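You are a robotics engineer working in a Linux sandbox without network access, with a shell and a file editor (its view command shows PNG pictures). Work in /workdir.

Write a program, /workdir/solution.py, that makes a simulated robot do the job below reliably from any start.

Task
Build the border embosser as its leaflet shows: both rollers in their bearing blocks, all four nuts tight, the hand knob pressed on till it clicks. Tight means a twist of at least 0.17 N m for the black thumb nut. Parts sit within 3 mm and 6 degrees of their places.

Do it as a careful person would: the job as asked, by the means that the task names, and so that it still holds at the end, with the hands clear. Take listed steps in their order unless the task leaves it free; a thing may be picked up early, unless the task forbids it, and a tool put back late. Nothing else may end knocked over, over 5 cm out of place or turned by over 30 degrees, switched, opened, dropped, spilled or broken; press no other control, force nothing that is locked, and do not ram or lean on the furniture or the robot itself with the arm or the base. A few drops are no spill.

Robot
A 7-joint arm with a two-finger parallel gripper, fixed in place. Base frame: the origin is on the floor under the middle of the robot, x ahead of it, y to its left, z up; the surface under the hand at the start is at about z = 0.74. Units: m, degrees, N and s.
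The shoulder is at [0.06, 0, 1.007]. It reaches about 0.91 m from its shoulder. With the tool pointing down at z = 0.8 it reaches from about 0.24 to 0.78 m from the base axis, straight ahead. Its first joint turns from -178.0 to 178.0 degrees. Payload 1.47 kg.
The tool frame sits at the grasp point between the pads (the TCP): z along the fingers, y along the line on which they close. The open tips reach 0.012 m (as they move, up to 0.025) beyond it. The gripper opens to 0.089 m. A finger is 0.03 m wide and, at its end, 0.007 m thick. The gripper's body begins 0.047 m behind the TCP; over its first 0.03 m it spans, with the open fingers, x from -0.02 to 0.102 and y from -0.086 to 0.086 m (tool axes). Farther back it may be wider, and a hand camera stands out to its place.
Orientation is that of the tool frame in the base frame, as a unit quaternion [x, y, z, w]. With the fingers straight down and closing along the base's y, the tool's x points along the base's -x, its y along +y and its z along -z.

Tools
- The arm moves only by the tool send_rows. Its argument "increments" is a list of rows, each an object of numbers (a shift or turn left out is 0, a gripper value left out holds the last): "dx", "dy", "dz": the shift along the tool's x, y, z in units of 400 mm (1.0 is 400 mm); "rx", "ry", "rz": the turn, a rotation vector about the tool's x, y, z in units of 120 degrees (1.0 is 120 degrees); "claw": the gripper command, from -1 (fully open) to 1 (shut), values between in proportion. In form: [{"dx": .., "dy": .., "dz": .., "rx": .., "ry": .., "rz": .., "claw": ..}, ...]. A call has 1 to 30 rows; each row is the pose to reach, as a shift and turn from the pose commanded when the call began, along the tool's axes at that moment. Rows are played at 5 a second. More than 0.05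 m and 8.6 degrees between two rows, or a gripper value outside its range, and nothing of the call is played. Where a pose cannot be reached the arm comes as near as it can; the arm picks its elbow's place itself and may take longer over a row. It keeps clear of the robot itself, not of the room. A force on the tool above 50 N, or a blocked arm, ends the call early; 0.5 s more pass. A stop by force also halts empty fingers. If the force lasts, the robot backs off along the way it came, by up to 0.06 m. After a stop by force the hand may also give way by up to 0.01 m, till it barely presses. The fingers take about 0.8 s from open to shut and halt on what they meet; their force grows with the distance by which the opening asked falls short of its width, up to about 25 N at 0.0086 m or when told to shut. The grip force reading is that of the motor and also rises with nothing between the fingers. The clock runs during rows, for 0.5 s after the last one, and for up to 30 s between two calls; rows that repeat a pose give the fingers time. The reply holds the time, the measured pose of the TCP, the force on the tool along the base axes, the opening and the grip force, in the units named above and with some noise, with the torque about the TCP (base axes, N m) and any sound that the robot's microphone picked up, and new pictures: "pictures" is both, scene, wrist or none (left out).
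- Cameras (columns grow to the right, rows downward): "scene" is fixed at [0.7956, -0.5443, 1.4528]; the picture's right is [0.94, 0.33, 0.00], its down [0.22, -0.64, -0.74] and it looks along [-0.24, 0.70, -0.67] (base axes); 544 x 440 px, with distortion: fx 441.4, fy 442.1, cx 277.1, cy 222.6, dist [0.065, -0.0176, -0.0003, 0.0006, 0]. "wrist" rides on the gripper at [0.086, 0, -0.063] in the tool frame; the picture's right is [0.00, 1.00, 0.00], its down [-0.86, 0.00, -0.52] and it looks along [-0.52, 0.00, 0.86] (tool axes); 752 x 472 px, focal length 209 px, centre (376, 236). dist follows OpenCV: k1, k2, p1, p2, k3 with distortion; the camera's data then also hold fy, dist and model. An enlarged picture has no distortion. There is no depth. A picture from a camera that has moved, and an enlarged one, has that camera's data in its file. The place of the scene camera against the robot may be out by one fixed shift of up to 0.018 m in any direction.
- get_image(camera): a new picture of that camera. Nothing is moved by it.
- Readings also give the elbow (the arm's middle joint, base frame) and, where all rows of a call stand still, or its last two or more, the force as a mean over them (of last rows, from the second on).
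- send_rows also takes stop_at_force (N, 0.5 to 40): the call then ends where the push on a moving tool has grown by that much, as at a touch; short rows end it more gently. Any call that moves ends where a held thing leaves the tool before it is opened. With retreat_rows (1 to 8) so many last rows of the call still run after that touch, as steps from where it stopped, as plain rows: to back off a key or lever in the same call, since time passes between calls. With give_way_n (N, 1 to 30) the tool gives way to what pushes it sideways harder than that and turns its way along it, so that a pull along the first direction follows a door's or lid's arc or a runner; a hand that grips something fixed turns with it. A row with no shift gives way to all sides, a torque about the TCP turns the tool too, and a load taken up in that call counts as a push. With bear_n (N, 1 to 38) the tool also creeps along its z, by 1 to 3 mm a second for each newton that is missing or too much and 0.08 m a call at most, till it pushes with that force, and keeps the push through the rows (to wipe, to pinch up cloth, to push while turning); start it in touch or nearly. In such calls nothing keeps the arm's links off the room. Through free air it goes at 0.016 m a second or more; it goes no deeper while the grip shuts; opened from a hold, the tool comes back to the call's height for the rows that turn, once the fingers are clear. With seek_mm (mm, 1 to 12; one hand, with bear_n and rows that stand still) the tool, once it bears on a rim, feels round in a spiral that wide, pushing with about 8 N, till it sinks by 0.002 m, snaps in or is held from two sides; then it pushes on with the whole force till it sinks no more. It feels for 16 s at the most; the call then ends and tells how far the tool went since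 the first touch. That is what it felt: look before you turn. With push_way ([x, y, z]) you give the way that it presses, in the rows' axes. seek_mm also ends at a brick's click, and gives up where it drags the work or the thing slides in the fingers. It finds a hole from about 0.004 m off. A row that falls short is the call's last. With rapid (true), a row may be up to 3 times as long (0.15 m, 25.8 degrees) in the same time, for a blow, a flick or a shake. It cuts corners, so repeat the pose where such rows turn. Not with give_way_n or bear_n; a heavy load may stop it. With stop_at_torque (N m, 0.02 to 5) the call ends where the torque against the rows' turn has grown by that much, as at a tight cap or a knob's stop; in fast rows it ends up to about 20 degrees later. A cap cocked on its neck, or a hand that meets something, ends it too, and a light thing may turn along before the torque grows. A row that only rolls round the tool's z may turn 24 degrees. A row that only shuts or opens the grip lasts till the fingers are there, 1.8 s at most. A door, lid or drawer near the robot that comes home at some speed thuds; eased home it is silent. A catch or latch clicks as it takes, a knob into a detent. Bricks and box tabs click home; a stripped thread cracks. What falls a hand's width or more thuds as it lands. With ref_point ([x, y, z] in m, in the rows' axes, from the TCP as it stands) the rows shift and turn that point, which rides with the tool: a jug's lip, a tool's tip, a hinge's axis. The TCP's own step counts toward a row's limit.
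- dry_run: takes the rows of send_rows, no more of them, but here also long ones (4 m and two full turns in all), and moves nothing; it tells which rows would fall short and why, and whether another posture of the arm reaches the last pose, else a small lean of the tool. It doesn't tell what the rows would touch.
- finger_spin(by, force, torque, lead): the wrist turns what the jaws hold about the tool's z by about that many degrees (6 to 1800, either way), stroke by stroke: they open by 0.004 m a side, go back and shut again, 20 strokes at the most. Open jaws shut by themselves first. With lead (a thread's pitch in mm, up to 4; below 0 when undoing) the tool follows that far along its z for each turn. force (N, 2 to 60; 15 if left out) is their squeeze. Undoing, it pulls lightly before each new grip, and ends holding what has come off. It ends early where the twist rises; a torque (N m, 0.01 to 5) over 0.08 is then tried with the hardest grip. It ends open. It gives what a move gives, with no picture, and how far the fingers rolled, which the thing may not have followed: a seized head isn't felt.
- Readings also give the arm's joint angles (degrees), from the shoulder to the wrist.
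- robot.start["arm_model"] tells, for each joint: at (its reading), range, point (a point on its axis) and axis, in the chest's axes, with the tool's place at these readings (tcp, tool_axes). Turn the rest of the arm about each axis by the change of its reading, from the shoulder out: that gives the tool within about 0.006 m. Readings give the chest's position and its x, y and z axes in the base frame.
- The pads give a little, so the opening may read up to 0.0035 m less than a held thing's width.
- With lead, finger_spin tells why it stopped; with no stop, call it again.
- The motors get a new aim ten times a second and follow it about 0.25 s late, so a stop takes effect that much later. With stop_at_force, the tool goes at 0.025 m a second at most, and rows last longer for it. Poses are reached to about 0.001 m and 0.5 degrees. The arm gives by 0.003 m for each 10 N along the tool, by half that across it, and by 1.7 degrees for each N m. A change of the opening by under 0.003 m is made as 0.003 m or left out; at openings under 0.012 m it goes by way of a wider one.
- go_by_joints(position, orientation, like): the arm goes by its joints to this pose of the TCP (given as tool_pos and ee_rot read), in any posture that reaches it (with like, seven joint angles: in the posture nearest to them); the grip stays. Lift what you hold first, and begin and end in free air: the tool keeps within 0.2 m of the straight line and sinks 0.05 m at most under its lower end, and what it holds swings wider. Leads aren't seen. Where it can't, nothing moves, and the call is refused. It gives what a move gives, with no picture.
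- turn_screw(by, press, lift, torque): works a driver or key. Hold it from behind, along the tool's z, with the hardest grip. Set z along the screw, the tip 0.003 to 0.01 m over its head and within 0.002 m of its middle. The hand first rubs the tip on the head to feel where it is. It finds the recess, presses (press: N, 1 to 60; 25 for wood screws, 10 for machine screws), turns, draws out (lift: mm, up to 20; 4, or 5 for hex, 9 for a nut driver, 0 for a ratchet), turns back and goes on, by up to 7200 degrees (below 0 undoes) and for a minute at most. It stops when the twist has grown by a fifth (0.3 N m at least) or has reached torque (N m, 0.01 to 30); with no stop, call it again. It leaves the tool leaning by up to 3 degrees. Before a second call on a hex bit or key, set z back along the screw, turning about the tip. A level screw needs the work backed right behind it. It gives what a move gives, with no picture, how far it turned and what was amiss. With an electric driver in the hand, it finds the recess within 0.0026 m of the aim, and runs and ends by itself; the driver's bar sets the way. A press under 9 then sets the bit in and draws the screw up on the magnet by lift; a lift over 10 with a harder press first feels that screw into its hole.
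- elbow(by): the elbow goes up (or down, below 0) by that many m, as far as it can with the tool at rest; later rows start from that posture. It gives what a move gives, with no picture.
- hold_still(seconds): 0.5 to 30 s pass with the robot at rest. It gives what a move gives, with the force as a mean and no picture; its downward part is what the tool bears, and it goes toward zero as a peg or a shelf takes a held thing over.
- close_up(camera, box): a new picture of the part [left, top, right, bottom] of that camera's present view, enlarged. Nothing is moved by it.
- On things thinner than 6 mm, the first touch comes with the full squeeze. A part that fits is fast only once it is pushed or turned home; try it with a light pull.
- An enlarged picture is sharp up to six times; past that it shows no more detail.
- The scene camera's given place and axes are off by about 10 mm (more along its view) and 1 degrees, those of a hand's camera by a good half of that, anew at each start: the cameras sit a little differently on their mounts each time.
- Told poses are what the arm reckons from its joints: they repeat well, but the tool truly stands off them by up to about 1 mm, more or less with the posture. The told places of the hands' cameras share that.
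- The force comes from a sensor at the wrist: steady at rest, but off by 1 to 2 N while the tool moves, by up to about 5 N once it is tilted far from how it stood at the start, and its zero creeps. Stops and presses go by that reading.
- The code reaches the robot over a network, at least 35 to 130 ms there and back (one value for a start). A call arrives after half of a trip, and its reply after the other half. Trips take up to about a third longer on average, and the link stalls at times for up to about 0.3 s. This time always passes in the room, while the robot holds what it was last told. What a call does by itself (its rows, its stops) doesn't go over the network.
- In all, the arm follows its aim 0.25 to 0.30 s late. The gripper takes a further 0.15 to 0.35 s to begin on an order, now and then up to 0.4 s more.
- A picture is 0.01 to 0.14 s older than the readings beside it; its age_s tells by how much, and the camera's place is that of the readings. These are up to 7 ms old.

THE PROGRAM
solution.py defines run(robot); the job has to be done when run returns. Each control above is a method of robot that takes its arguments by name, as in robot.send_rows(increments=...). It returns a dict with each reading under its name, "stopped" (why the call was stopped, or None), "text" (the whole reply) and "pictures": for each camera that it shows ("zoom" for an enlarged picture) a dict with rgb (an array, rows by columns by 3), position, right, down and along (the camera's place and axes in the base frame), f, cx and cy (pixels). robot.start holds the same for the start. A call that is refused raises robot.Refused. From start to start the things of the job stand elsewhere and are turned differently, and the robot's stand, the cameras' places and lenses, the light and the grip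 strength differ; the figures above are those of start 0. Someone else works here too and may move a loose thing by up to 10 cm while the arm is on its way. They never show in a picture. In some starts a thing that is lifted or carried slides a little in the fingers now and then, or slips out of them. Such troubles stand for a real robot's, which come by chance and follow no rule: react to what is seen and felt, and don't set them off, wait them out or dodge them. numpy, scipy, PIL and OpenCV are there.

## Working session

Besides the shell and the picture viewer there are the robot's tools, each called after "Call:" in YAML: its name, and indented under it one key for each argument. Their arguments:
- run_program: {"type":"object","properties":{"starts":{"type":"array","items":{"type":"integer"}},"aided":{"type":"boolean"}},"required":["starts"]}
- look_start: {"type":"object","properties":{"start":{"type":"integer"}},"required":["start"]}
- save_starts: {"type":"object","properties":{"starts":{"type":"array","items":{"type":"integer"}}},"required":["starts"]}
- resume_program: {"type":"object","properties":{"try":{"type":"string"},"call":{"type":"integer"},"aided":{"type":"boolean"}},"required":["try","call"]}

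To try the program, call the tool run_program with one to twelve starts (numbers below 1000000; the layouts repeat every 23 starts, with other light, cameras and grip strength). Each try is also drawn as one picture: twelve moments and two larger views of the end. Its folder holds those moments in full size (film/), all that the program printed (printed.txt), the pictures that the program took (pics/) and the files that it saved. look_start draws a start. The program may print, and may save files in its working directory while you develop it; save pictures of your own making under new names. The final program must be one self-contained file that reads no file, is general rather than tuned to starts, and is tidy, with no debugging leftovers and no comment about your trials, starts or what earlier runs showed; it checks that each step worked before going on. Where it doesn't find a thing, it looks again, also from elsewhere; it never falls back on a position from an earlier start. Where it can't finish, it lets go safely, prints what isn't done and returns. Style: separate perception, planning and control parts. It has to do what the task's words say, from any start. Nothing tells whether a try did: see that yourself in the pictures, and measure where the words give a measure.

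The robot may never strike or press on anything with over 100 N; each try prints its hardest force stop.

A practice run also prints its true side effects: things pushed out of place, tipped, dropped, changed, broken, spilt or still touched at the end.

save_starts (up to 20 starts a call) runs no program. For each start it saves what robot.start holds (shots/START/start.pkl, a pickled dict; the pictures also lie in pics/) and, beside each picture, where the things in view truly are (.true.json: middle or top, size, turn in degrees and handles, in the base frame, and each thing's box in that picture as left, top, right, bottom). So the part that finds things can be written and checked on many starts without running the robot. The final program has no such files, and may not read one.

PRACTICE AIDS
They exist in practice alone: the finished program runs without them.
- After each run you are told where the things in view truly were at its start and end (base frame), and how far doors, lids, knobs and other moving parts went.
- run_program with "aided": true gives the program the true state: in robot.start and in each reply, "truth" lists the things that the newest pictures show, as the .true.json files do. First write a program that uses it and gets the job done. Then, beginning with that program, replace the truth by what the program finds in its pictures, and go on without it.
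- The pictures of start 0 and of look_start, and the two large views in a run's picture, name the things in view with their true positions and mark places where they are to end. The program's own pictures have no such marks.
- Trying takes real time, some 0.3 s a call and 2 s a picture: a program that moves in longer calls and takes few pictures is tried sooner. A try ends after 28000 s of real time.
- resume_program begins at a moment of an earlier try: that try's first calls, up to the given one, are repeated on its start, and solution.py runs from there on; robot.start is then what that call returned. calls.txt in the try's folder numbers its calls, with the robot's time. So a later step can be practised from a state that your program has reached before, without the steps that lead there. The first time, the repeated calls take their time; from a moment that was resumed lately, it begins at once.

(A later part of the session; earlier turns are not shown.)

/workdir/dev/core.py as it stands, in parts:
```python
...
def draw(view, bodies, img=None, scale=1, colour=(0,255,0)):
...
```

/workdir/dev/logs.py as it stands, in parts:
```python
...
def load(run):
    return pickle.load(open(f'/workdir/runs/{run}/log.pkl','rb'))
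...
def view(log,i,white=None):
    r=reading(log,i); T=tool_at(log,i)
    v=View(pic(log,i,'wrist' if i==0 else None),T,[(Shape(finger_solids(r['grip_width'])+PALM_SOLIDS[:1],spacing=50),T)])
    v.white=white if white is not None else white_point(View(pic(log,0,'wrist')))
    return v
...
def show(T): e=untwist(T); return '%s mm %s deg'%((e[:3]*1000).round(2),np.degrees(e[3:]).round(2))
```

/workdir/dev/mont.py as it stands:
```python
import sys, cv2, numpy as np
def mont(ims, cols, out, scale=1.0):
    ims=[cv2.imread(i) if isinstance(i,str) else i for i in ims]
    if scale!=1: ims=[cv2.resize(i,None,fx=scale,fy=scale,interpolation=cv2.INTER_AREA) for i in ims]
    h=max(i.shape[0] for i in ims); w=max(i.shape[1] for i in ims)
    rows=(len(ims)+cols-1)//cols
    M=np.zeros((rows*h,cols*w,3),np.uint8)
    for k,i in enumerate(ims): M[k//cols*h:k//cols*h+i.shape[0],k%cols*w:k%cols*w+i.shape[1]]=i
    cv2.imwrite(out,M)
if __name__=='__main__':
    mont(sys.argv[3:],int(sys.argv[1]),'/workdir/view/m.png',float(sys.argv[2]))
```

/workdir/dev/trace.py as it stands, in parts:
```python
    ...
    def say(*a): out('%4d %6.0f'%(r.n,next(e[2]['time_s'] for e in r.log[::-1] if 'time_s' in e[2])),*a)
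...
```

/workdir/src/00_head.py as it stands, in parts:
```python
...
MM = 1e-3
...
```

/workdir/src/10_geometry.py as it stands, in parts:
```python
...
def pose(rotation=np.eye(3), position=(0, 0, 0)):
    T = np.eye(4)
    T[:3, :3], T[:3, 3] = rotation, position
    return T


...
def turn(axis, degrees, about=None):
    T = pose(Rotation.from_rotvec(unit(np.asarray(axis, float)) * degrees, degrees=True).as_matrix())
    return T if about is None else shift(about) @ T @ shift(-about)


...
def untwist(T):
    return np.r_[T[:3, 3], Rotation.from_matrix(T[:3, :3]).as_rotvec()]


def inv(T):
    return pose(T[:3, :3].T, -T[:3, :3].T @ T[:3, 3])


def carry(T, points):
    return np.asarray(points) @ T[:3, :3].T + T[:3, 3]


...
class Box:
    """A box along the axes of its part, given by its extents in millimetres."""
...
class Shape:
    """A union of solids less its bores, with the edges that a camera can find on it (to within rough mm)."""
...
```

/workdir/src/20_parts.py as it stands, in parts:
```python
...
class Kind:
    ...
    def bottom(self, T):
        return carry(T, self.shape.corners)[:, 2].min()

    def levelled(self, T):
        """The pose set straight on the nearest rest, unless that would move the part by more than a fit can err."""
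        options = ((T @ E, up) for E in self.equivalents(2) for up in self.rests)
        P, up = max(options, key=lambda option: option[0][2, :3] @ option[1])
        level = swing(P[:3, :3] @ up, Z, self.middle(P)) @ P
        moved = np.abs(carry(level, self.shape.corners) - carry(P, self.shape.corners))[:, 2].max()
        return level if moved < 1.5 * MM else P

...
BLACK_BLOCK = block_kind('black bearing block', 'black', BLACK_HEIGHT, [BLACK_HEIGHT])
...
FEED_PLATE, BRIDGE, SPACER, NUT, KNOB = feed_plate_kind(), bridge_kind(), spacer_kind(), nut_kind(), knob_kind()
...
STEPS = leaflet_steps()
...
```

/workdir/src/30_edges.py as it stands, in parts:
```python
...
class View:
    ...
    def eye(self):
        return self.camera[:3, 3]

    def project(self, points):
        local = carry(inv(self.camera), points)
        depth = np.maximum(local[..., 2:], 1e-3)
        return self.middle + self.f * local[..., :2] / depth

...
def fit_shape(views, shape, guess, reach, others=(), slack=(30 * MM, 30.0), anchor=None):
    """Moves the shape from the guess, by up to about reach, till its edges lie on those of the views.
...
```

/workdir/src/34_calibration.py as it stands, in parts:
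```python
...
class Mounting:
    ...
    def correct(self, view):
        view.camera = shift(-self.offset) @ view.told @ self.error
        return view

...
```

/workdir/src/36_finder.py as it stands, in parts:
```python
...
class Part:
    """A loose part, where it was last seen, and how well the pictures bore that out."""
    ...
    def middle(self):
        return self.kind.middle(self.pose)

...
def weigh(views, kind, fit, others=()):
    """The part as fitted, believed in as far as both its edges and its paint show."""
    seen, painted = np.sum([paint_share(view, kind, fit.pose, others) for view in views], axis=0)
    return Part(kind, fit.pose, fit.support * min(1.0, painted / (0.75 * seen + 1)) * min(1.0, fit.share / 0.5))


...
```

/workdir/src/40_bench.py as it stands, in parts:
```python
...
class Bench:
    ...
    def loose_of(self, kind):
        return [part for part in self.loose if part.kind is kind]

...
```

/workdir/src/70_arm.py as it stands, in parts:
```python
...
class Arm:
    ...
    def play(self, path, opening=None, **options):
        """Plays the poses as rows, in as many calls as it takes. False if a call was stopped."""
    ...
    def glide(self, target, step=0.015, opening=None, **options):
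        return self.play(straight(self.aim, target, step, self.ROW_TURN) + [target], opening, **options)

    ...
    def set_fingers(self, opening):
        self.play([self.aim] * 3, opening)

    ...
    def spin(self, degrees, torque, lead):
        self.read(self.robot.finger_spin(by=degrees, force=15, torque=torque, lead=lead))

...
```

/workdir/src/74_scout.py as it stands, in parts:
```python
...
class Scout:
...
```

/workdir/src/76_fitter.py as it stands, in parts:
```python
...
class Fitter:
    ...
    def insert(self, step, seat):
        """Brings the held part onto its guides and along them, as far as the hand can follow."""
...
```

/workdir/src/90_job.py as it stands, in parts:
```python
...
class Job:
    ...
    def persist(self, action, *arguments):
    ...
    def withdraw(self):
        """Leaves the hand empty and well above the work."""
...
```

```bash
cd /workdir && cat dev/trace.py dev/pics.py dev/logs.py dev/core.py dev/ed.py dev/mkresume.py dev/build.py; cat dev/t4.py; ls dev; ls runs/015_start10 runs/015_start10/film
```

```text
import traceback as _tb, os as _os
_real_run=run
def _show(T): e=untwist(T); return '%s %s'%((e[:3]*1000).round(1),np.degrees(e[3:]).round(1))
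def _install(r,out):
    def say(*a): out('%4d %6.0f'%(r.n,next(e[2]['time_s'] for e in r.log[::-1] if 'time_s' in e[2])),*a)
    def wrap_(cls,name,before=None,after=None):
        f=getattr(cls,name)
        def g(self,*a,**k):
            c=before(self,*a,**k) if before else None
            try: o=f(self,*a,**k)
            except Exception as e:
                if not getattr(e,'_said',0): say('!!',name,type(e).__name__,e); e._said=1
                raise
            if after: after(self,o,c,*a,**k)
            return o
        setattr(cls,name,g)
    def rd(s,o,c,reply,aim=None):
        if s.stopped or reply.get('heard'): say('      stop:',str(s.stopped)[:110],'| heard',reply.get('heard'),'F',s.force,'w',s.opening)
    wrap_(Arm,'read',after=rd)
    wrap_(Arm,'spin',after=lambda s,o,c,*a:say('   spin',a,s.reply.get('fingers rolled'),s.reply.get('strokes'),s.joints,s.reply['moment']))
    wrap_(Pilot,'unwind',lambda s:say('   go_round (unwind)',s.arm.joints))
    wrap_(Pilot,'travel',lambda s,*a:r.n,lambda s,o,c,t,*a:sum(e[0]=='send_rows' for e in r.log[c+1:])>2 and say('   go_round: long travel',r.n-c,s.arm.joints))
    wrap_(Scout,'feel_post',after=lambda s,o,c:say('post top',o,s.arm.force,'mount',_show(s.eyes.mounting.error)))
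    wrap_(Scout,'survey',after=lambda s,o,c:say('survey',_show(s.eyes.mounting.error),s.bench.base[:3,3],[(p.kind.name[:5],round(float(p.belief),2)) for p in s.bench.loose[-3:]],len(s.bench.loose)))
    wrap_(Bench,'take_stock',after=lambda s,o,c,f:len(f)<15 and say('   stock',[(p.kind.name[:5],round(float(p.belief),2),(carry(inv(s.base),p.middle)*1000).round().tolist(),round(angle_between(p.pose[:3,2],Z))) for p in f[:5]]))
    wrap_(Scout,'look_again',after=lambda s,o,c,p:say('   look_again',o and ('%.2f'%o.belief,_show(inv(p.pose)@o.pose))))
    wrap_(Scout,'look_at_base',lambda s,*a:s.bench.base,lambda s,o,c,*a:say('      base',_show(inv(c)@s.bench.base),'%.2f'%_last['fit'].support,'z %.1f'%(s.bench.base[2,3]*1000)))
    wrap_(Scout,'look_into_hand',lambda s:s.pilot.held.pose,lambda s,o,c:say('   in hand',_show(s.pilot.held.pose@shift(s.pilot.held.kind.shape.centre)@inv(c@shift(s.pilot.held.kind.shape.centre))),((s.pilot.held.kind.middle(s.pilot.held.pose)-s.pilot.held.kind.middle(c))*1000).round(1),'%.2f'%_last['part'].belief))
    wrap_(Scout,'look_at_seat',after=lambda s,o,c,st:say('   seat',o and ('%.2f'%o.belief,_show(inv(s.bench.base@st.seat)@o.pose))))
    def tk(s,part,goal,t):
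        a,b=t.start@t.grasp.tool,t.end@t.grasp.tool
        say('   take',(carry(inv(s.bench.base),part.middle)*1000).round(),'cost %.0f lean %.0f/%.0f roll %.0f/%.0f'%(t.cost,angle_between(a[:3,2],-Z),angle_between(b[:3,2],-Z),s.kinematics.roll(a),s.kinematics.roll(b)),(t.grasp.tool[:3,3]*1000).round())
    wrap_(Fitter,'take',tk,lambda s,o,c,*a:say('   held w %.1f'%(s.arm.opening*1000),s.arm.force))
    wrap_(Fitter,'insert',after=lambda s,o,c,st,seat:say('   inserted',_show(inv(s.bench.base@seat)@s.pilot.load.pose),s.arm.force,s.arm.joints))
    wrap_(Fitter,'feel_for_hole',lambda s,w:say('   SEEK from',(carry(inv(s.bench.base),s.pilot.load.pose[:3,3])*1000).round(1)),lambda s,o,c,w:say('   SEEK to',(carry(inv(s.bench.base),s.pilot.load.pose[:3,3])*1000).round(1),s.arm.reply['text'][-260:].replace('\n',' ')))
    wrap_(Fitter,'lay_down',lambda s,e:say('   lay_down',(carry(inv(s.bench.base),e[:3,3])*1000).round()))
    def step(s,st):
        say('STEP',STEPS.index(st),st.kind.name)
        b=s.bench; m=s.pilot.eyes.mounting
        if not s.pilot.held: _states[r.n]=dict(base=b.base,mat=b.mat,fixed=b.fixed,board=b.board and (b.board[0].low,b.board[0].high,b.board[1]),loose=[(p.kind.name,p.pose,p.belief,p.way_out) for p in b.loose],done=[STEPS.index(d) for d in b.done],mount=(m.told,m.error,m.offset),white=s.pilot.eyes.white,astray=s.astray,offered=s.offered and STEPS.index(s.offered),start=r.log[0][2] if not _states else None,pose=s.pilot.arm.pose)
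    wrap_(Job,'carry_out',step)
    global fit_shape,best_fit,likeliest_turn
    def lt(v,p,o,f=likeliest_turn):
        q=f(v,p,o)
        if q is not p and p.belief>.5: say('   stock: turned',p.kind.name,'%.2f -> %.2f'%(p.belief,q.belief),len(v))
        return q
    likeliest_turn=lt
    def rem(f,key):
        def g(*a,**k): _last[key]=o=f(*a,**k); return o
        return g
    fit_shape,best_fit=rem(fit_shape,'fit'),rem(best_fit,'part')
_last={}; _states={}
def run(robot):
    r=Recorder(robot); f=open('trace.txt','w')
    _install(r,lambda *a:print(*a,file=f,flush=True))
    try: _real_run(r)
    except Exception: _tb.print_exc(file=f); print(_tb.format_exc()[-600:])
    finally: r.save(); _pk.dump(_states,open('states.pkl','wb')); f.close()
"""pics.py RUN call call ... : montage of the pictures of those calls"""
import sys; sys.path.insert(0,'/workdir/dev')
from logs import *
from mont import mont
log=load(sys.argv[1]); ims=[]
for i in map(int,sys.argv[2:]):
    j=i
    while not log[j][2].get('pictures'): j-=1
    im=pic(log,j)['rgb'][:,:,::-1].copy(); cv2.putText(im,str(j),(5,30),0,1,(0,0,255),2); ims.append(im)
mont(ims,3 if len(ims)>4 else 2,'/workdir/view/a.png',0.66 if len(ims)>4 else 0.9)
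import pickle, cv2, numpy as np
from core import *
def load(run):
    return pickle.load(open(f'/workdir/runs/{run}/log.pkl','rb'))
def pic(log,i,cam=None):
    ps=log[i][2]['pictures']; p=ps[cam] if cam else next(iter(ps.values()))
    return {**p,'rgb':cv2.imdecode(p['rgb'],1)}
def reading(log,i):
    while 'tool_pos' not in log[i][2]: i-=1
    return log[i][2]
def tool_at(log,i):
    r=reading(log,i); return pose(Rotation.from_quat(r['ee_rot']).as_matrix(),r['tool_pos'])
def view(log,i,white=None):
    r=reading(log,i); T=tool_at(log,i)
    v=View(pic(log,i,'wrist' if i==0 else None),T,[(Shape(finger_solids(r['grip_width'])+PALM_SOLIDS[:1],spacing=50),T)])
    v.white=white if white is not None else white_point(View(pic(log,0,'wrist')))
    return v
def tagged(log,tag): return [view(log,i) for i,e in enumerate(log) if e[2].get('tag')==tag]
def show(T): e=untwist(T); return '%s mm %s deg'%((e[:3]*1000).round(2),np.degrees(e[3:]).round(2))
import glob as _g, os as _o
for _f in sorted(_g.glob('/workdir/src/*.py')):
    exec(compile(open(_f).read(), _f, 'exec'), globals())
np.set_printoptions(precision=4,suppress=True,linewidth=200)
def draw(view, bodies, img=None, scale=1, colour=(0,255,0)):
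    img = view.rgb[:,:,::-1].copy() if img is None else img
    if scale!=1: img=cv2.resize(img,None,fx=scale,fy=scale,interpolation=cv2.INTER_CUBIC)
    for shape,T in bodies:
        p,_=shape.contour(carry(inv(T),view.eye)); w=carry(T,p)
        w=w[carry(inv(view.camera),w)[:,2]>0.01]
        for u in view.project(w):
            u=(u+0.5)*scale-0.5
            if np.abs(u).max()<5000: cv2.circle(img,(int(round(u[0]*16)),int(round(u[1]*16))),12,colour,-1,cv2.LINE_AA,4)
    return img
def sub(f,a,b,n=1):
    f='/workdir/src/'+f if not f.startswith('/') else f
    s=open(f).read(); assert s.count(a)>=1,(f,a); open(f,'w').write(s.replace(a,b,n))
def between(f,a,b,new):
    """replace from the start of a up to the start of b (None: end of file)"""
    f='/workdir/src/'+f if not f.startswith('/') else f
    s=open(f).read(); i=s.index(a); j=len(s) if b is None else s.index(b,i+1); open(f,'w').write(s[:i]+new+s[j:])
"""mkresume.py RUN CALL [extra scripts]: builds solution.py that goes on from the state saved at that call"""
import sys, pickle, base64, zlib, subprocess
run,call=sys.argv[1],int(sys.argv[2])
st=pickle.load(open(f'/workdir/runs/{run}/states.pkl','rb'))
s=dict(st[call]); start=next(v['start'] for v in st.values() if v['start'])
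s['start']={k:v for k,v in start.items() if k not in('pictures','text')}
s['start']['pictures']={'wrist':{k:v for k,v in start['pictures']['wrist'].items() if k!='rgb'}}
blob=base64.b64encode(zlib.compress(pickle.dumps(s))).decode()
open('/tmp/resume.py','w').write('''
import base64 as _b64, zlib as _zl
_S=_pk.loads(_zl.decompress(_b64.b64decode(%r)))
_N0=%d
def _resume(r):
    s=_S; s['start']['pictures']['wrist']['rgb']=np.zeros((472,752,3),np.uint8)+128
    r.start=s['start']; r.log[0]=('start',{},r._pack(r.start)); r.n=_N0
    r.log+=[('pad',{},{})]*_N0
    job=Job(r); p=job.pilot
    p.eyes.mounting=Mounting(*s['mount']); p.eyes.white=s['white']
    p.arm.read(r.hold_still(seconds=0.5))
    b=p.bench=Bench(s['base']); b.mat,b.fixed=s['mat'],s['fixed']
    if s['board']: lo,hi,T=s['board']; b.board=(Shape([Box(*zip(lo/MM,hi/MM))],spacing=50),T)
    kinds={k.name:k for k in Scout.KINDS}
    b.loose=[Part(kinds[e[0]],*e[1:]) for e in s['loose']]; b.done=[STEPS[i] for i in s['done']]
    job.astray=s['astray']; job.offered=None if s.get('offered') is None else STEPS[s['offered']]
    return job
def _real_run(r):
    job=_resume(r)
    if '_script' in globals(): return _script(job)
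    Scout.survey=lambda self:None
    job.work()
'''%(blob,call))
subprocess.run(['python3','/workdir/dev/build.py','/workdir/dev/trace.py','/tmp/resume.py']+sys.argv[3:])
"""build.py [script]: solution.py = src/*.py (+ recorder and a development script)"""
import sys, glob
parts=[open(f).read().rstrip('\n')+'\n' for f in sorted(glob.glob('/workdir/src/*.py'))]
if len(sys.argv)>1: parts+=[open('/workdir/dev/rec.py').read()]+[open(f).read() for f in sys.argv[1:]]
open('/workdir/solution.py','w').write('\n\n'.join(parts))
compile(open('/workdir/solution.py').read(),'solution.py','exec')
from surv import *
import time,sys
KINDS={k.name:k for k in NAMES.values()}
for s in map(int,sys.argv[1:]):
    log,m,B=prepared(s); K=Kinematics(log[0][2])
    parts=[Part(KINDS[n],T,b) for n,T,b in pickle.load(open(f'/tmp/found{s}.pkl','rb'))]
    sh,TB=find_board(triangulate_features(*[m.correct(v) for v in tagged(log,'leaf')]),0.74)
    board=carry(TB,lattice(np.r_[sh.low[:2],0.006],np.r_[sh.high[:2],0.006],0.012))
    mounted=[]
    for st in STEPS:
        t0=time.time(); best=None
        for p in [p for p in parts if p.kind is st.kind]:
            obs=Obstacles(np.vstack([board,carry(B,BASE.shape.skin)]+[q.points for q in parts+mounted if q is not p]),0.746)
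            goal=Goal([B@st.seat@E for E in st.kind.equivalents(15) if (E[:3,:3]@Z)[2]>0.99 or st.kind.axis is not None or 1],B[:3,:3]@st.way,st.fall)
            t=plan_transfer(K,obs,p,goal)
            if t and (best is None or t.cost<best[0].cost): best=(t,p,goal,obs)
            if t is None: print('   none for one')
        if best is None: print(s,st.kind.name,'NO PLAN'); p=[p for p in parts if p.kind is st.kind][0]
        else:
            t,p,goal,obs=best; a,b=t.start@t.grasp.tool,t.end@t.grasp.tool
            print(s,st.kind.name[:9],'%.1fs cost %.0f g%.0f'%(time.time()-t0,t.cost,t.grasp.cost),'lean %.0f/%.0f roll %.0f/%.0f gap %.1f fall %.1f'%(angle_between(a[:3,2],-Z),angle_between(b[:3,2],-Z),K.roll(a),K.roll(b),(t.opening-t.grasp.width)*500,goal.fall_from(obs,t.grasp,b)[0]*1000),(t.grasp.tool[:3,3]*1000).round())
        parts.remove(p); mounted.append(Part(st.kind,B@st.seat))
ba0.py
ba_sift.py
basic.py
brief.sh
build.py
chk1.py
core.py
ed.py
exp_hold.py
g1.py
lint.py
load.py
logs.py
meas5.pkl
measure.py
measure2.py
mkresume.py
mont.py
pics.py
rec.py
surv.py
t1.py
t2.py
t3.py
t4.py
t5.py
trace.py
x1.py
x2.py
x3.py
x4.py
x_common.py
runs/015_start10:
calls.txt
film
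film.png
log.pkl
pics
printed.txt
solution.py
states.pkl
trace.txt

runs/015_start10/film:
00_0s.png
01_17s.png
02_34s.png
03_87s.png
04_99s.png
05_119s.png
06_132s.png
07_158s.png
08_176s.png
09_207s.png
10_238s.png
11_278s.png
```

```bash
cd /workdir && python3 dev/pics.py 015_start10 0 96 94 100 && cat dev/exp_hold.py dev/rec.py
```

```text
_prev_run=_real_run
def _real_run(r):
    if np.linalg.norm(np.array(r.start['tool_pos'])-[0.4381,0.3048,1.0148])<2e-3:
        f=open('exp.txt','w'); say=lambda *a:print(*a,file=f,flush=True)
        t0=Fitter.tighten; p0=Fitter.press_till_click; cnt=[0]
        def tighten(self,step,short):
            t0(self,step,short); cnt[0]+=1
            if cnt[0] not in (1,2): return
            a=self.arm; a.set_fingers(0); T=a.aim; sg=1 if cnt[0]==1 else -1
            say('nut',cnt[0],a.opening,a.reply['moment'])
            for k in range(1,13):
                a.play([T@turn(Z,sg*k*1.0)]*3); say(k,round(np.degrees(untwist(inv(T)@a.pose)[5]),2),a.reply['moment'],a.force,a.reply.get('heard'))
                if abs(a.reply['moment'][2])>0.34: break
            a.set_fingers(0.036)
            if sg<0: t0(self,step,0.0)
        def press(self,step):
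            p0(self,step); a=self.arm; T=a.aim; way=self.bench.base[:3,:3]@step.way
            for k in list(range(0,12))+list(range(10,-3,-1)):
                a.play([shift(-way*k*0.6*MM)@T]*3); say('knob',k,(carry(inv(self.bench.base),self.pilot.load.pose[:3,3])*1000).round(1),(self.bench.base[:3,:3].T@a.force).round(2),a.reply.get('heard'))
        Fitter.tighten,Fitter.press_till_click=tighten,press
    _prev_run(r)
import pickle as _pk, time as _time
np.set_printoptions(precision=4,suppress=True,linewidth=200)
class Recorder:
    """Development wrapper: logs every call and reply."""
    def __init__(s, robot):
        s._r=robot; s.start=robot.start; s.Refused=robot.Refused; s.log=[('start',{},s._pack(robot.start))]; s.n=0
    def _pack(s,o):
        o=dict(o); o['pictures']={c:{**p,'rgb':cv2.imencode('.png',p['rgb'],[cv2.IMWRITE_PNG_COMPRESSION,1])[1]} for c,p in (o.get('pictures') or {}).items()}
        return o
    def __getattr__(s,name):
        def call(**kw):
            o=getattr(s._r,name)(**kw); s.n+=1; s.log.append((name,kw,s._pack(o))); return o
        return call
    def save(s): _pk.dump(s.log,open('log.pkl','wb'))
```

View /workdir/view/a.png

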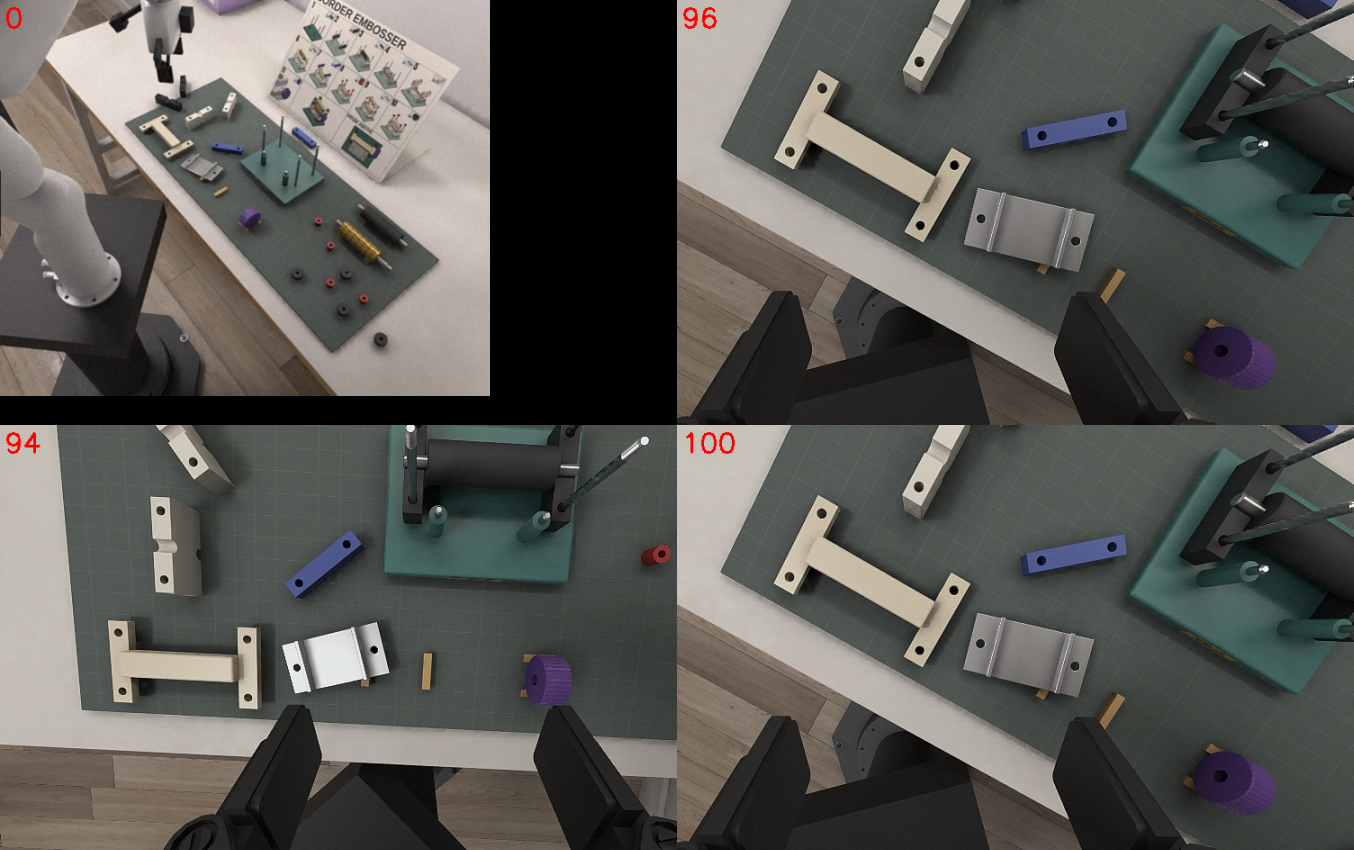

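```bash
cd /workdir && cat > dev/st.py <<'E'
from logs import *
KINDS={k.name:k for k in Scout.KINDS}
def state(run,call=None):
    st=pickle.load(open(f'/workdir/runs/{run}/states.pkl','rb'))
    if call is None: return sorted(st)
    s=st[max(k for k in st if k<=call)]
    b=Bench(s['base']); b.mat,b.fixed=s['mat'],s['fixed']
    if s['board']: lo,hi,T=s['board']; b.board=(Shape([Box(*zip(lo/MM,hi/MM))],spacing=50),T)
    b.loose=[Part(KINDS[e[0]],*e[1:]) for e in s['loose']]; b.done=[STEPS[i] for i in s['done']]
    return b,Mounting(*s['mount']),s['white']
E
cat > /tmp/a.py <<'E'
import sys; sys.path.insert(0,'/workdir/dev')
from st import *
from mont import mont
run='015_start10'; log=load(run); print(state(run))
b,m,w=state(run,92)
p=b.loose_of(FEED_PLATE)[0]
print(show(inv(b.base)@p.pose),p.belief)
vs=[m.correct(view(log,i,w)) for i in (94,96)]
ims=[]
def crop(v,img,s):
    c=v.project(p.middle)*s; x,y=int(c[0]),int(c[1]); return cv2.getRectSubPix(img,(660,440),(x,y))
others=[q.body for q in b.assembly]
for name,T in (('as is',np.eye(4)),)+tuple((str(k),T) for k,T in enumerate(FEED_PLATE.look_alikes)):
    f=fit_shape(vs,FEED_PLATE.shape,p.pose@T,3.5*MM,others,(8*MM,12))
    print(name,f.support,f.evidence,show(inv(b.base)@f.pose),weigh(vs,FEED_PLATE,f,others).belief,(FEED_PLATE.bottom(f.pose)-b.mat_level)*1000)
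    if len(ims)<4: ims+=[crop(v,draw(v,[(FEED_PLATE.shape,f.pose)],scale=3),3) for v in vs]
mont(ims,2,'/workdir/view/a.png',1)
E
python3 /tmp/a.py
```

```text
[30, 51, 72, 92, 96, 100, 104, 108, 112, 116, 120, 124]Traceback (most recent call last):
  File "/tmp/a.py", line 6, in <module>
    p=b.loose_of(FEED_PLATE)[0]
      ~~~~~~~~~~~~~~~~~~~~~~^^^
IndexError: list index out of range
```

View /workdir/view/a.png

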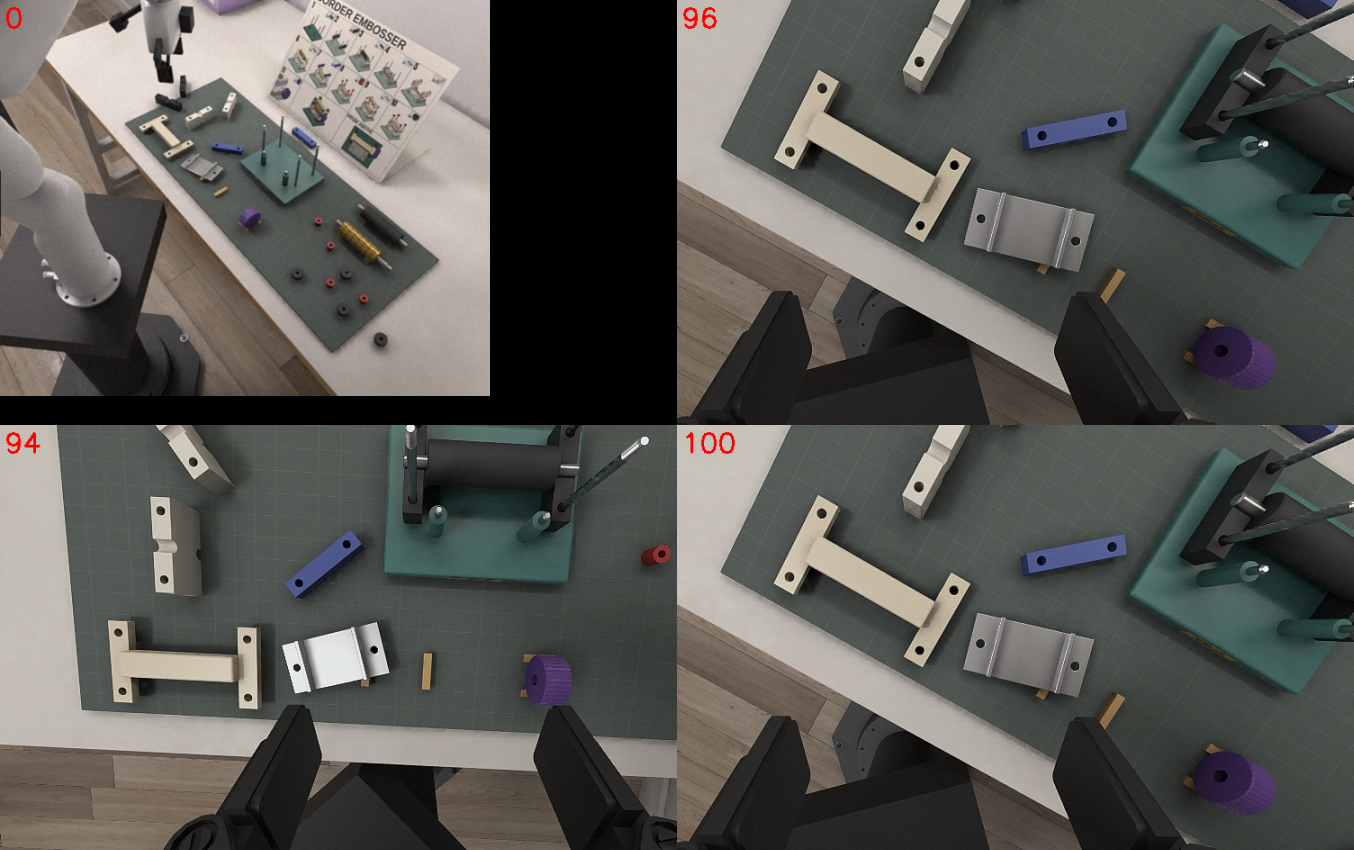

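```bash
cd /workdir && sed -i 's/state(run,92)/state(run,72)/' /tmp/a.py && python3 /tmp/a.py
```

```text
[30, 51, 72, 92, 96, 100, 104, 108, 112, 116, 120, 124]
[-128.95 -164.82   -4.47] mm [-24.6  172.51  -1.91] deg 0.8535810148580363
as is 0.9252395794749247 299.74484598706135 [-129.36 -164.81   -4.34] mm [-24.76 172.38  -1.45] deg 0.9252395794749247 -7.298671965665249
0 0.7420424841003315 161.33093690248728 [-127.81 -164.58  -11.41] mm [  13.75   -0.36 -163.08] deg 0.7420424841003315 -5.624430849627604
```

View /workdir/view/a.png

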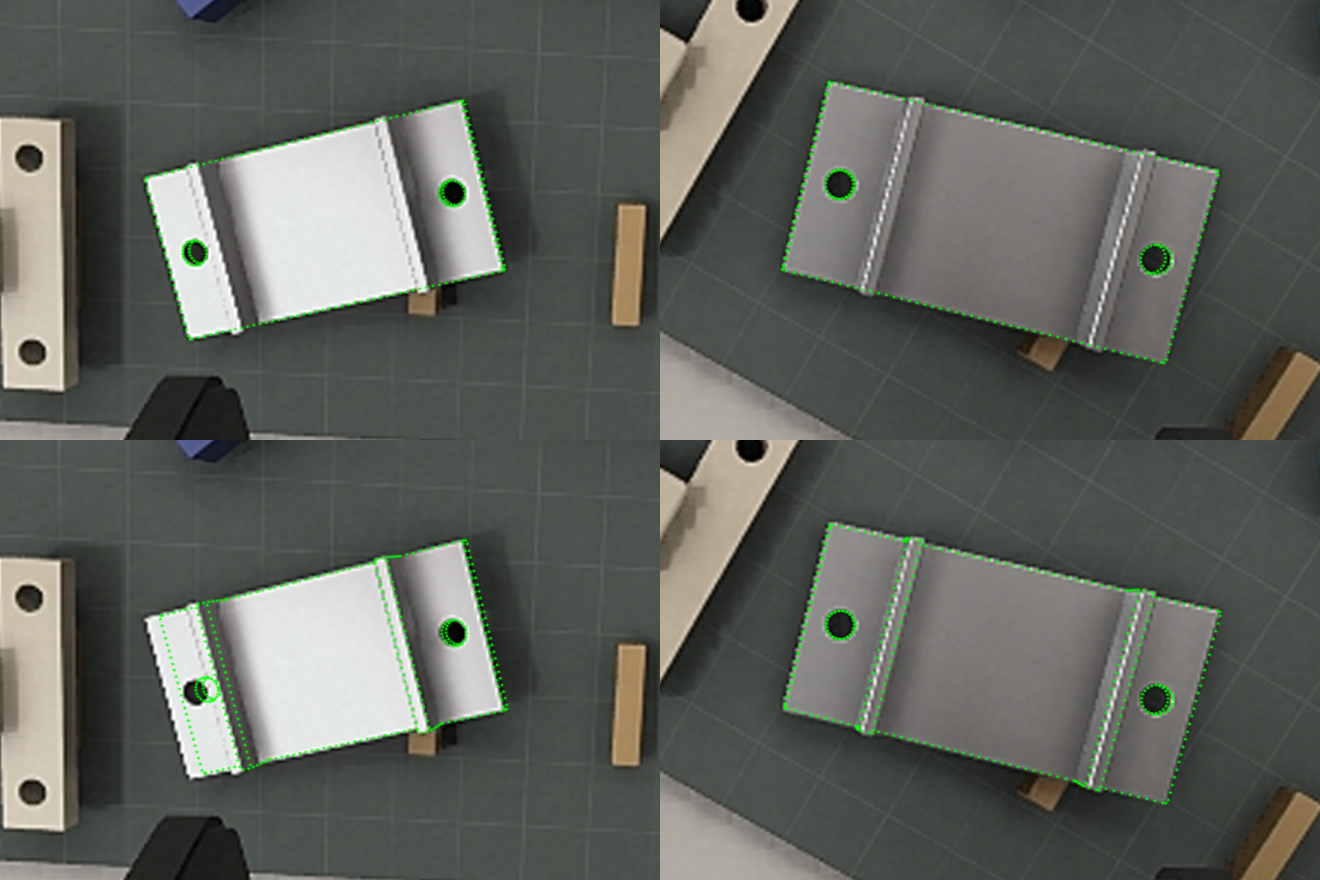

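```bash
cd /workdir && cat > /tmp/a.py <<'E'
import sys; sys.path.insert(0,'/workdir/dev')
from st import *
from mont import mont
run='015_start11'; log=load(run); print(state(run))
b,m,w=state(run,49)
p=b.loose_of(BLACK_BLOCK)[0]
print(show(inv(b.base)@p.pose),p.belief)
vs=[m.correct(view(log,i,w)) for i in (51,53,55,57)]
ims=[]
others=[q.body for q in b.assembly]
for v in vs:
    for T in [np.eye(4),turn(Y,8,BLACK_BLOCK.shape.centre),turn(Y,-8,BLACK_BLOCK.shape.centre)]:
        f=fit_shape([v],BLACK_BLOCK.shape,p.pose@T,3.5*MM,others,(3*MM,6))
        print('%.2f %.0f'%(f.support,f.evidence),(carry(inv(b.base),BLACK_BLOCK.middle(f.pose))*1000).round(1),f.pose[2,:3].round(3),(BLACK_BLOCK.bottom(f.pose)-b.mat_level)*1000, BLACK_BLOCK.levelled(f.pose)[2,:3].round(3))
    ims+=[draw(v,[(BLACK_BLOCK.shape,f.pose)])]
f=fit_shape(vs,BLACK_BLOCK.shape,p.pose,3.5*MM,others,(3*MM,6)); print(f.support,f.pose[2,:3])
mont(ims,2,'/workdir/view/a.png',0.9)
E
python3 /tmp/a.py
```

```text
[29, 49, 55, 61, 67, 73, 79, 85, 91, 97, 103]
[-398.47    1.2   -13.82] mm [ -8.2   -4.53 130.29] deg 0.8677564765911986
0.80 76 [-400.1    0.4   -1.4] [-0.198 -0.104  0.975] -5.550750373321978 [-0.198 -0.104  0.975]
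0.80 77 [-400.1    0.4   -1.4] [-0.198 -0.103  0.975] -5.527498947184406 [-0.198 -0.103  0.975]
0.80 75 [-400.1    0.4   -1.4] [-0.198 -0.101  0.975] -5.461558645973641 [-0.198 -0.101  0.975]
0.86 120 [-400.5    1.3   -2. ] [-0.083 -0.104  0.991] -5.5064708020819975 [-0.083 -0.104  0.991]
0.86 120 [-400.5    1.3   -2. ] [-0.083 -0.104  0.991] -5.498116907871942 [-0.083 -0.104  0.991]
0.86 121 [-400.5    1.3   -2. ] [-0.083 -0.104  0.991] -5.5077814523017965 [-0.083 -0.104  0.991]
0.78 70 [-399.7    0.3   -1.7] [-0.209 -0.095  0.973] -5.604379698927575 [-0.209 -0.095  0.973]
0.79 75 [-399.7    0.3   -1.6] [-0.21  -0.102  0.972] -5.764040910065216 [-0.21  -0.102  0.972]
0.78 69 [-399.7    0.3   -1.7] [-0.209 -0.094  0.973] -5.606252264071632 [-0.209 -0.094  0.973]
0.87 133 [-400.6    1.4   -2. ] [-0.083 -0.105  0.991] -5.563214724495946 [-0.083 -0.105  0.991]
0.87 132 [-400.6    1.4   -2. ] [-0.084 -0.106  0.991] -5.568226401036713 [-0.084 -0.106  0.991]
0.87 131 [-400.6    1.4   -2. ] [-0.083 -0.105  0.991] -5.56916136351171 [-0.083 -0.105  0.991]
0.8052817835042767 [-0.0851 -0.1038  0.991 ]
```

View /workdir/view/a.png

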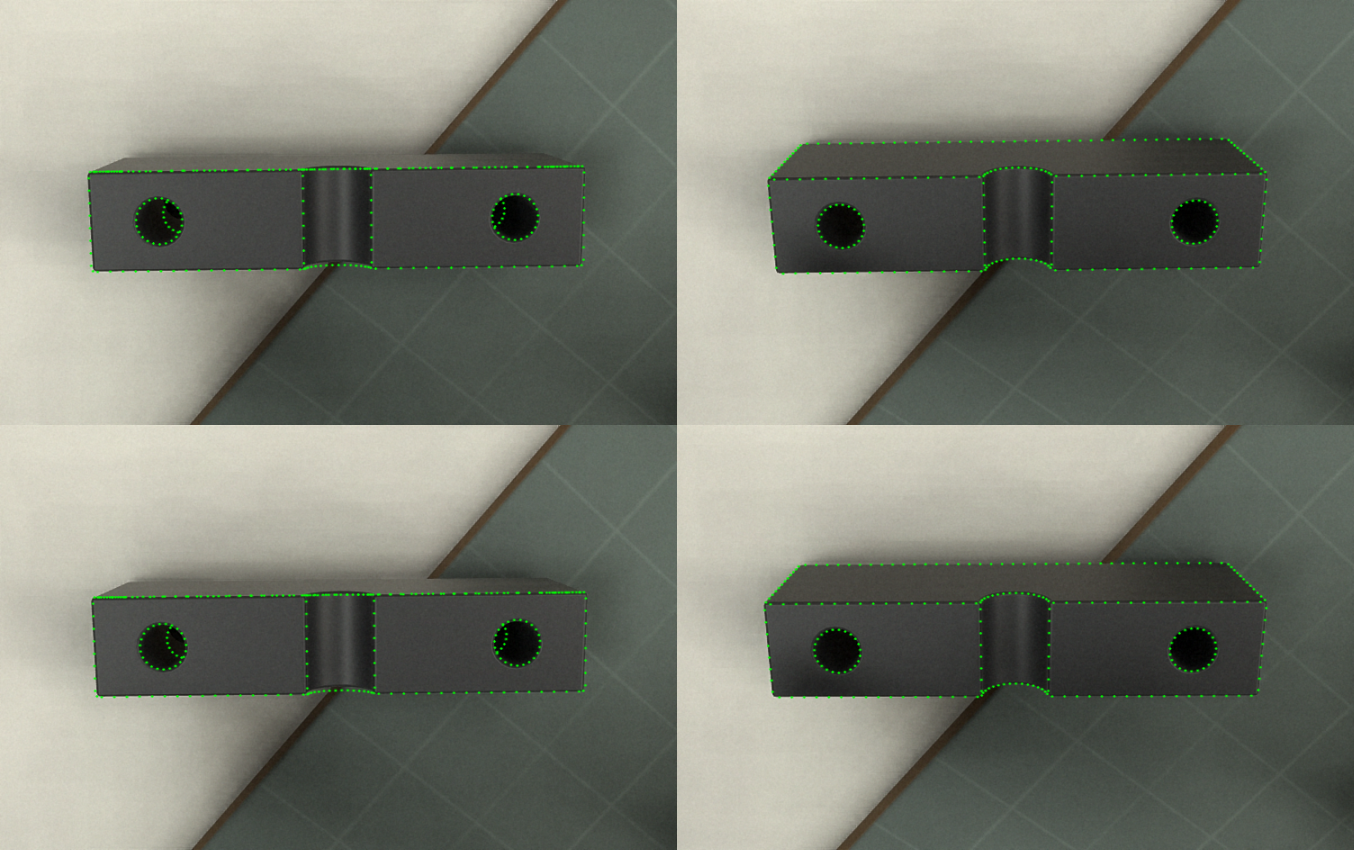

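```bash
cd /workdir && cat > /tmp/a.py <<'E'
import sys; sys.path.insert(0,'/workdir/dev')
from st import *
log=load('015_start0'); print(state('015_start0'))
n=0
for i,e in enumerate(log):
    if e[0]=='finger_spin':
        print(i,e[1],e[2].get('fingers rolled'),e[2].get('strokes'),e[2]['moment'],e[2]['stopped'])
        if e[2]['stopped'] and n==0: n=1; print(e[2]['text']); print(log[i+3][2]['text'])
E
python3 /tmp/a.py | cut -c1-400; ls runs/015_start0; cat runs/015_start0/printed.txt
```

```text
[31, 50, 69, 88, 108, 129, 150, 171, 195, 214, 236, 255, 279, 300, 320, 372, 427, 429, 472, 511]
343 {'by': 360, 'force': 15, 'torque': 0.22, 'lead': np.float64(0.3)} 360.0 4 [0.03, 0.07, -0.02] None
345 {'by': 360, 'force': 15, 'torque': 0.22, 'lead': np.float64(0.3)} 360.0 4 [0.0, 0.05, -0.01] None
347 {'by': 360, 'force': 15, 'torque': 0.22, 'lead': np.float64(0.3)} 360.0 4 [0.04, 0.03, -0.01] None
349 {'by': 360, 'force': 15, 'torque': 0.22, 'lead': np.float64(0.3)} 360.0 4 [0.02, 0.06, -0.01] None
351 {'by': 360, 'force': 15, 'torque': 0.22, 'lead': np.float64(0.3)} 360.0 4 [0.03, 0.04, -0.01] None
353 {'by': 360, 'force': 15, 'torque': 0.22, 'lead': np.float64(0.3)} 360.0 4 [0.05, 0.05, 0.0] None
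355 {'by': 360, 'force': 15, 'torque': 0.22, 'lead': np.float64(0.11017283158213115)} 37.0 2 [0.04, 0.06, 0.0] the twist at the wrist rose to the torque asked for
time_s: 750.0
tool_pos: [0.5567, 0.2609, 0.8864]
ee_rot: [0.996, -0.091, 0.002, 0.001]
ft_force: [0.5, -0.4, 0.3]
mean force: [0.35, -0.38, 0.37]
moment: [0.04, 0.06, 0.0]
grip_width: 0.0372
grip_force: 0.0
joint angles: [22.5, 21.9, 6.0, 102.1, -2.9, 56.1, 40.1]
elbow: [0.2039, 0.065, 1.2589]
chest position: [0.0, -0.0, 1.0071]
chest axes: [[1.0, 0.0, 0.0], [0.0, 1.0, 0.0], [0.0, 0.0, 1.0]]
fingers rolled: 37.0
strokes: 2
stopped: the twist at the wrist rose to the torque asked for
time_s: 754.3
tool_pos: [0.5567, 0.2609, 0.8864]
ee_rot: [0.994, -0.11, 0.001, 0.001]
ft_force: [0.4, -0.2, 0.3]
mean force: [0.53, -0.24, 0.27]
moment: [0.0, 0.02, 0.13]
grip_width: 0.0231
grip_force: 24.9
joint angles: [22.7, 21.9, 5.7, 102.1, -2.7, 56.1, 42.2]
elbow: [0.2031, 0.0661, 1.259]
joints allow a turn about the tool's z of: [140.0, -250.0]
chest position: [0.0, -0.0, 1.0071]
chest axes: [[1.0, 0.0, 0.0], [0.0, 1.0, 0.0], [0.0, 0.0, 1.0]]
395 {'by': 360, 'force': 15, 'torque': 0.22, 'lead': np.float64(0.3)} 360.0 4 [0.0, 0.07, -0.01] None
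397 {'by': 360, 'force': 15, 'torque': 0.22, 'lead': np.float64(0.3)} 360.0 4 [-0.01, 0.07, 0.0] None
399 {'by': 360, 'force': 15, 'torque': 0.22, 'lead': np.float64(0.3)} 360.0 4 [-0.04, 0.09, 0.0] None
401 {'by': 360, 'force': 15, 'torque': 0.22, 'lead': np.float64(0.3)} 360.0 4 [-0.05, 0.08, 0.0] None
403 {'by': 360, 'force': 15, 'torque': 0.22, 'lead': np.float64(0.2858248207849755)} 360.0 4 [-0.02, 0.07, 0.0] None
405 {'by': 360, 'force': 15, 'torque': 0.22, 'lead': np.float64(0.03)} 360.0 5 [-0.03, 0.04, 0.0] None
407 {'by': 360, 'force': 15, 'torque': 0.22, 'lead': np.float64(0.03)} 10.0 2 [-0.07, 0.05, 0.0] the twist at the wrist rose to the torque asked for
424 {'by': 360, 'force': 15, 'torque': 0.22, 'lead': np.float64(0.03)} 10.0 2 [-0.04, 0.08, 0.01] the twist at the wrist rose to the torque asked for
457 {'by': 360, 'force': 15, 'torque': 0.22, 'lead': np.float64(0.3)} 360.0 4 [-0.02, 0.03, 0.0] None
459 {'by': 360, 'force': 15, 'torque': 0.22, 'lead': np.float64(0.3)} 360.0 4 [-0.04, 0.05, 0.0] None
461 {'by': 360, 'force': 15, 'torque': 0.22, 'lead': np.float64(0.3)} 360.0 4 [-0.05, 0.07, 0.01] None
463 {'by': 360, 'force': 15, 'torque': 0.22, 'lead': np.float64(0.3)} 360.0 4 [-0.06, 0.04, 0.01] None
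465 {'by': 360, 'force': 15, 'torque': 0.22, 'lead': np.float64(0.3)} 360.0 4 [-0.07, 0.04, 0.01] None
467 {'by': 360, 'force': 15, 'torque': 0.22, 'lead': np.float64(0.20718515045025496)} 360.0 4 [-0.09, -0.01, 0.01] None
469 {'by': 360, 'force': 15, 'torque': 0.22, 'lead': np.float64(0.03)} 55.0 2 [-0.07, -0.01, 0.01] the twist at the wrist rose to the torque asked for
496 {'by': 360, 'force': 15, 'torque': 0.22, 'lead': np.float64(0.3)} 360.0 4 [-0.06, 0.01, 0.01] None
498 {'by': 360, 'force': 15, 'torque': 0.22, 'lead': np.float64(0.3)} 360.0 4 [-0.03, 0.04, 0.01] None
500 {'by': 360, 'force': 15, 'torque': 0.22, 'lead': np.float64(0.3)} 360.0 4 [-0.05, 0.02, 0.01] None
502 {'by': 360, 'force': 15, 'torque': 0.22, 'lead': np.float64(0.3)} 360.0 4 [-0.04, 0.01, 0.01] None
504 {'by': 360, 'force': 15, 'torque': 0.22, 'lead': np.float64(0.3)} 360.0 4 [-0.02, 0.01, 0.01] None
506 {'by': 360, 'force': 15, 'torque': 0.22, 'lead': np.float64(0.03)} 360.0 4 [-0.05, 0.03, 0.0] None
508 {'by': 360, 'force': 15, 'torque': 0.22, 'lead': np.float64(0.03)} 10.0 2 [-0.04, 0.01, 0.01] the twist at the wrist rose to the torque asked for
calls.txt
exp.txt
film
film.png
log.pkl
pics
printed.txt
solution.py
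states.pkl
trace.txt
Setback: the thumb nut is not where it was.
The embosser is built: four nuts are tight and the knob has clicked.
```

```bash
cd /workdir && cat > dev/exp_torque.py <<'E'
def _script(job):
    f=open('exp.txt','w'); say=lambda *a:print(*a,file=f,flush=True)
    t0=Fitter.tighten; cnt=[0]
    def ladder(a,levels):
        for lv in levels:
            a.set_fingers(0); T=a.aim; P=a.pose; m0=a.reply['moment'][2]
            a.play([T@turn(Z,0.5*k) for k in range(1,29)],stop_at_torque=lv)
            say('  level',lv,'turned %.1f'%np.degrees(untwist(inv(P)@a.pose)[5]),m0,a.reply['moment'],a.stopped,a.reply.get('heard'))
            a.set_fingers(0.034); a.glide(T)
    def tighten(self,step,short):
        cnt[0]+=1; a=self.arm
        Fitter.NUT_TORQUE={1:0.22,2:0.30,3:0.40,4:0.22}[cnt[0]]
        t0(self,step,short)
        say('nut',cnt[0],Fitter.NUT_TORQUE,a.reply.get('fingers rolled'),a.stopped)
        if cnt[0]==1: ladder(a,(0.10,0.14,0.17,0.20,0.24,0.28,0.32))
        if cnt[0]==2: ladder(a,(0.14,0.17,0.20,0.24,0.28,0.32,0.36))
        if cnt[0]==3: ladder(a,(0.17,0.24,0.28,0.32,0.36,0.40,0.45))
        if cnt[0]==4:
            for t in (0.22,0.22,0.3,0.3,0.4,0.5,0.6,0.8,1.0):
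                a.spin(60,t,0.03); say('  spin',t,a.reply.get('fingers rolled'),a.reply.get('strokes'),a.stopped,a.reply.get('heard'))
            ladder(a,(0.17,0.3,0.4,0.5,0.6))
    Fitter.tighten=tighten
    for step in STEPS[14:18]:
        try: job.persist(job.carry_out,step)
        except GiveUp as e: say('giveup',e); break
    job.withdraw()
E
python3 dev/mkresume.py 015_start0 320 dev/exp_torque.py
```

```text
(no output)
```

Call:
resume_program:
  try: "015_start0"
  call: 320

```text
start 0: the program ran to its end; ended at 1762 s after 272 calls; force stops 0; side effects: none; picture: runs/016_start0/film.png
truly, at the start (base frame, m): black bearing block middle [0.287, 0.517, 0.752], turned -88.0 degrees; black bearing block middle [0.396, 0.502, 0.758], turned -65.0 degrees; white bearing block middle [0.456, 0.456, 0.761], turned -45.0 degrees; white bearing block middle [0.363, 0.397, 0.761], turned 92.0 degrees; blue bearing block middle [0.59, 0.547, 0.748], turned 41.0 degrees; blue bearing block middle [0.468, 0.255, 0.754], turned 149.0 degrees; black rubber roller middle [0.838, 0.088, 0.761], turned -135.0 degrees; gold pattern roller middle [0.794, 0.033, 0.761], turned -136.0 degrees; silver feed plate middle [0.466, 0.133, 0.761], turned 33.0 degrees; cream bridge middle [0.304, 0.304, 0.762], turned -45.0 degrees; red spacer middle [0.665, 0.035, 0.753], turned -45.0 degrees; red spacer middle [0.725, 0.03, 0.753], turned -160.0 degrees; red spacer middle [0.685, -0.129, 0.753], turned -168.0 degrees; red spacer middle [0.772, -0.119, 0.753], turned 102.0 degrees; black thumb nut middle [0.615, -0.014, 0.753], turned -45.0 degrees; black thumb nut middle [0.73, -0.05, 0.753], turned -16.0 degrees
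truly, at the end (base frame, m): black bearing block middle [0.663, 0.197, 0.772], turned -45.0 degrees; black bearing block middle [0.578, 0.281, 0.772], turned -45.0 degrees; white bearing block middle [0.578, 0.281, 0.799], turned -45.0 degrees; white bearing block middle [0.663, 0.196, 0.799], turned 135.0 degrees; blue bearing block middle [0.663, 0.196, 0.823], turned -45.0 degrees; blue bearing block middle [0.578, 0.281, 0.823], turned 135.0 degrees; black rubber roller middle [0.62, 0.239, 0.783], turned -135.0 degrees; gold pattern roller middle [0.627, 0.233, 0.814], turned -135.0 degrees; silver feed plate middle [0.59, 0.208, 0.801], turned 135.0 degrees; cream bridge middle [0.62, 0.239, 0.853], turned 135.0 degrees; red spacer middle [0.683, 0.216, 0.838], turned -153.0 degrees; red spacer middle [0.558, 0.261, 0.838], turned -130.0 degrees; red spacer middle [0.643, 0.176, 0.838], turned 130.0 degrees; black thumb nut middle [0.558, 0.261, 0.859], turned -43.0 degrees; black thumb nut middle [0.683, 0.216, 0.859], turned -37.0 degrees; black thumb nut middle [0.597, 0.301, 0.859], turned -42.0 degrees
```

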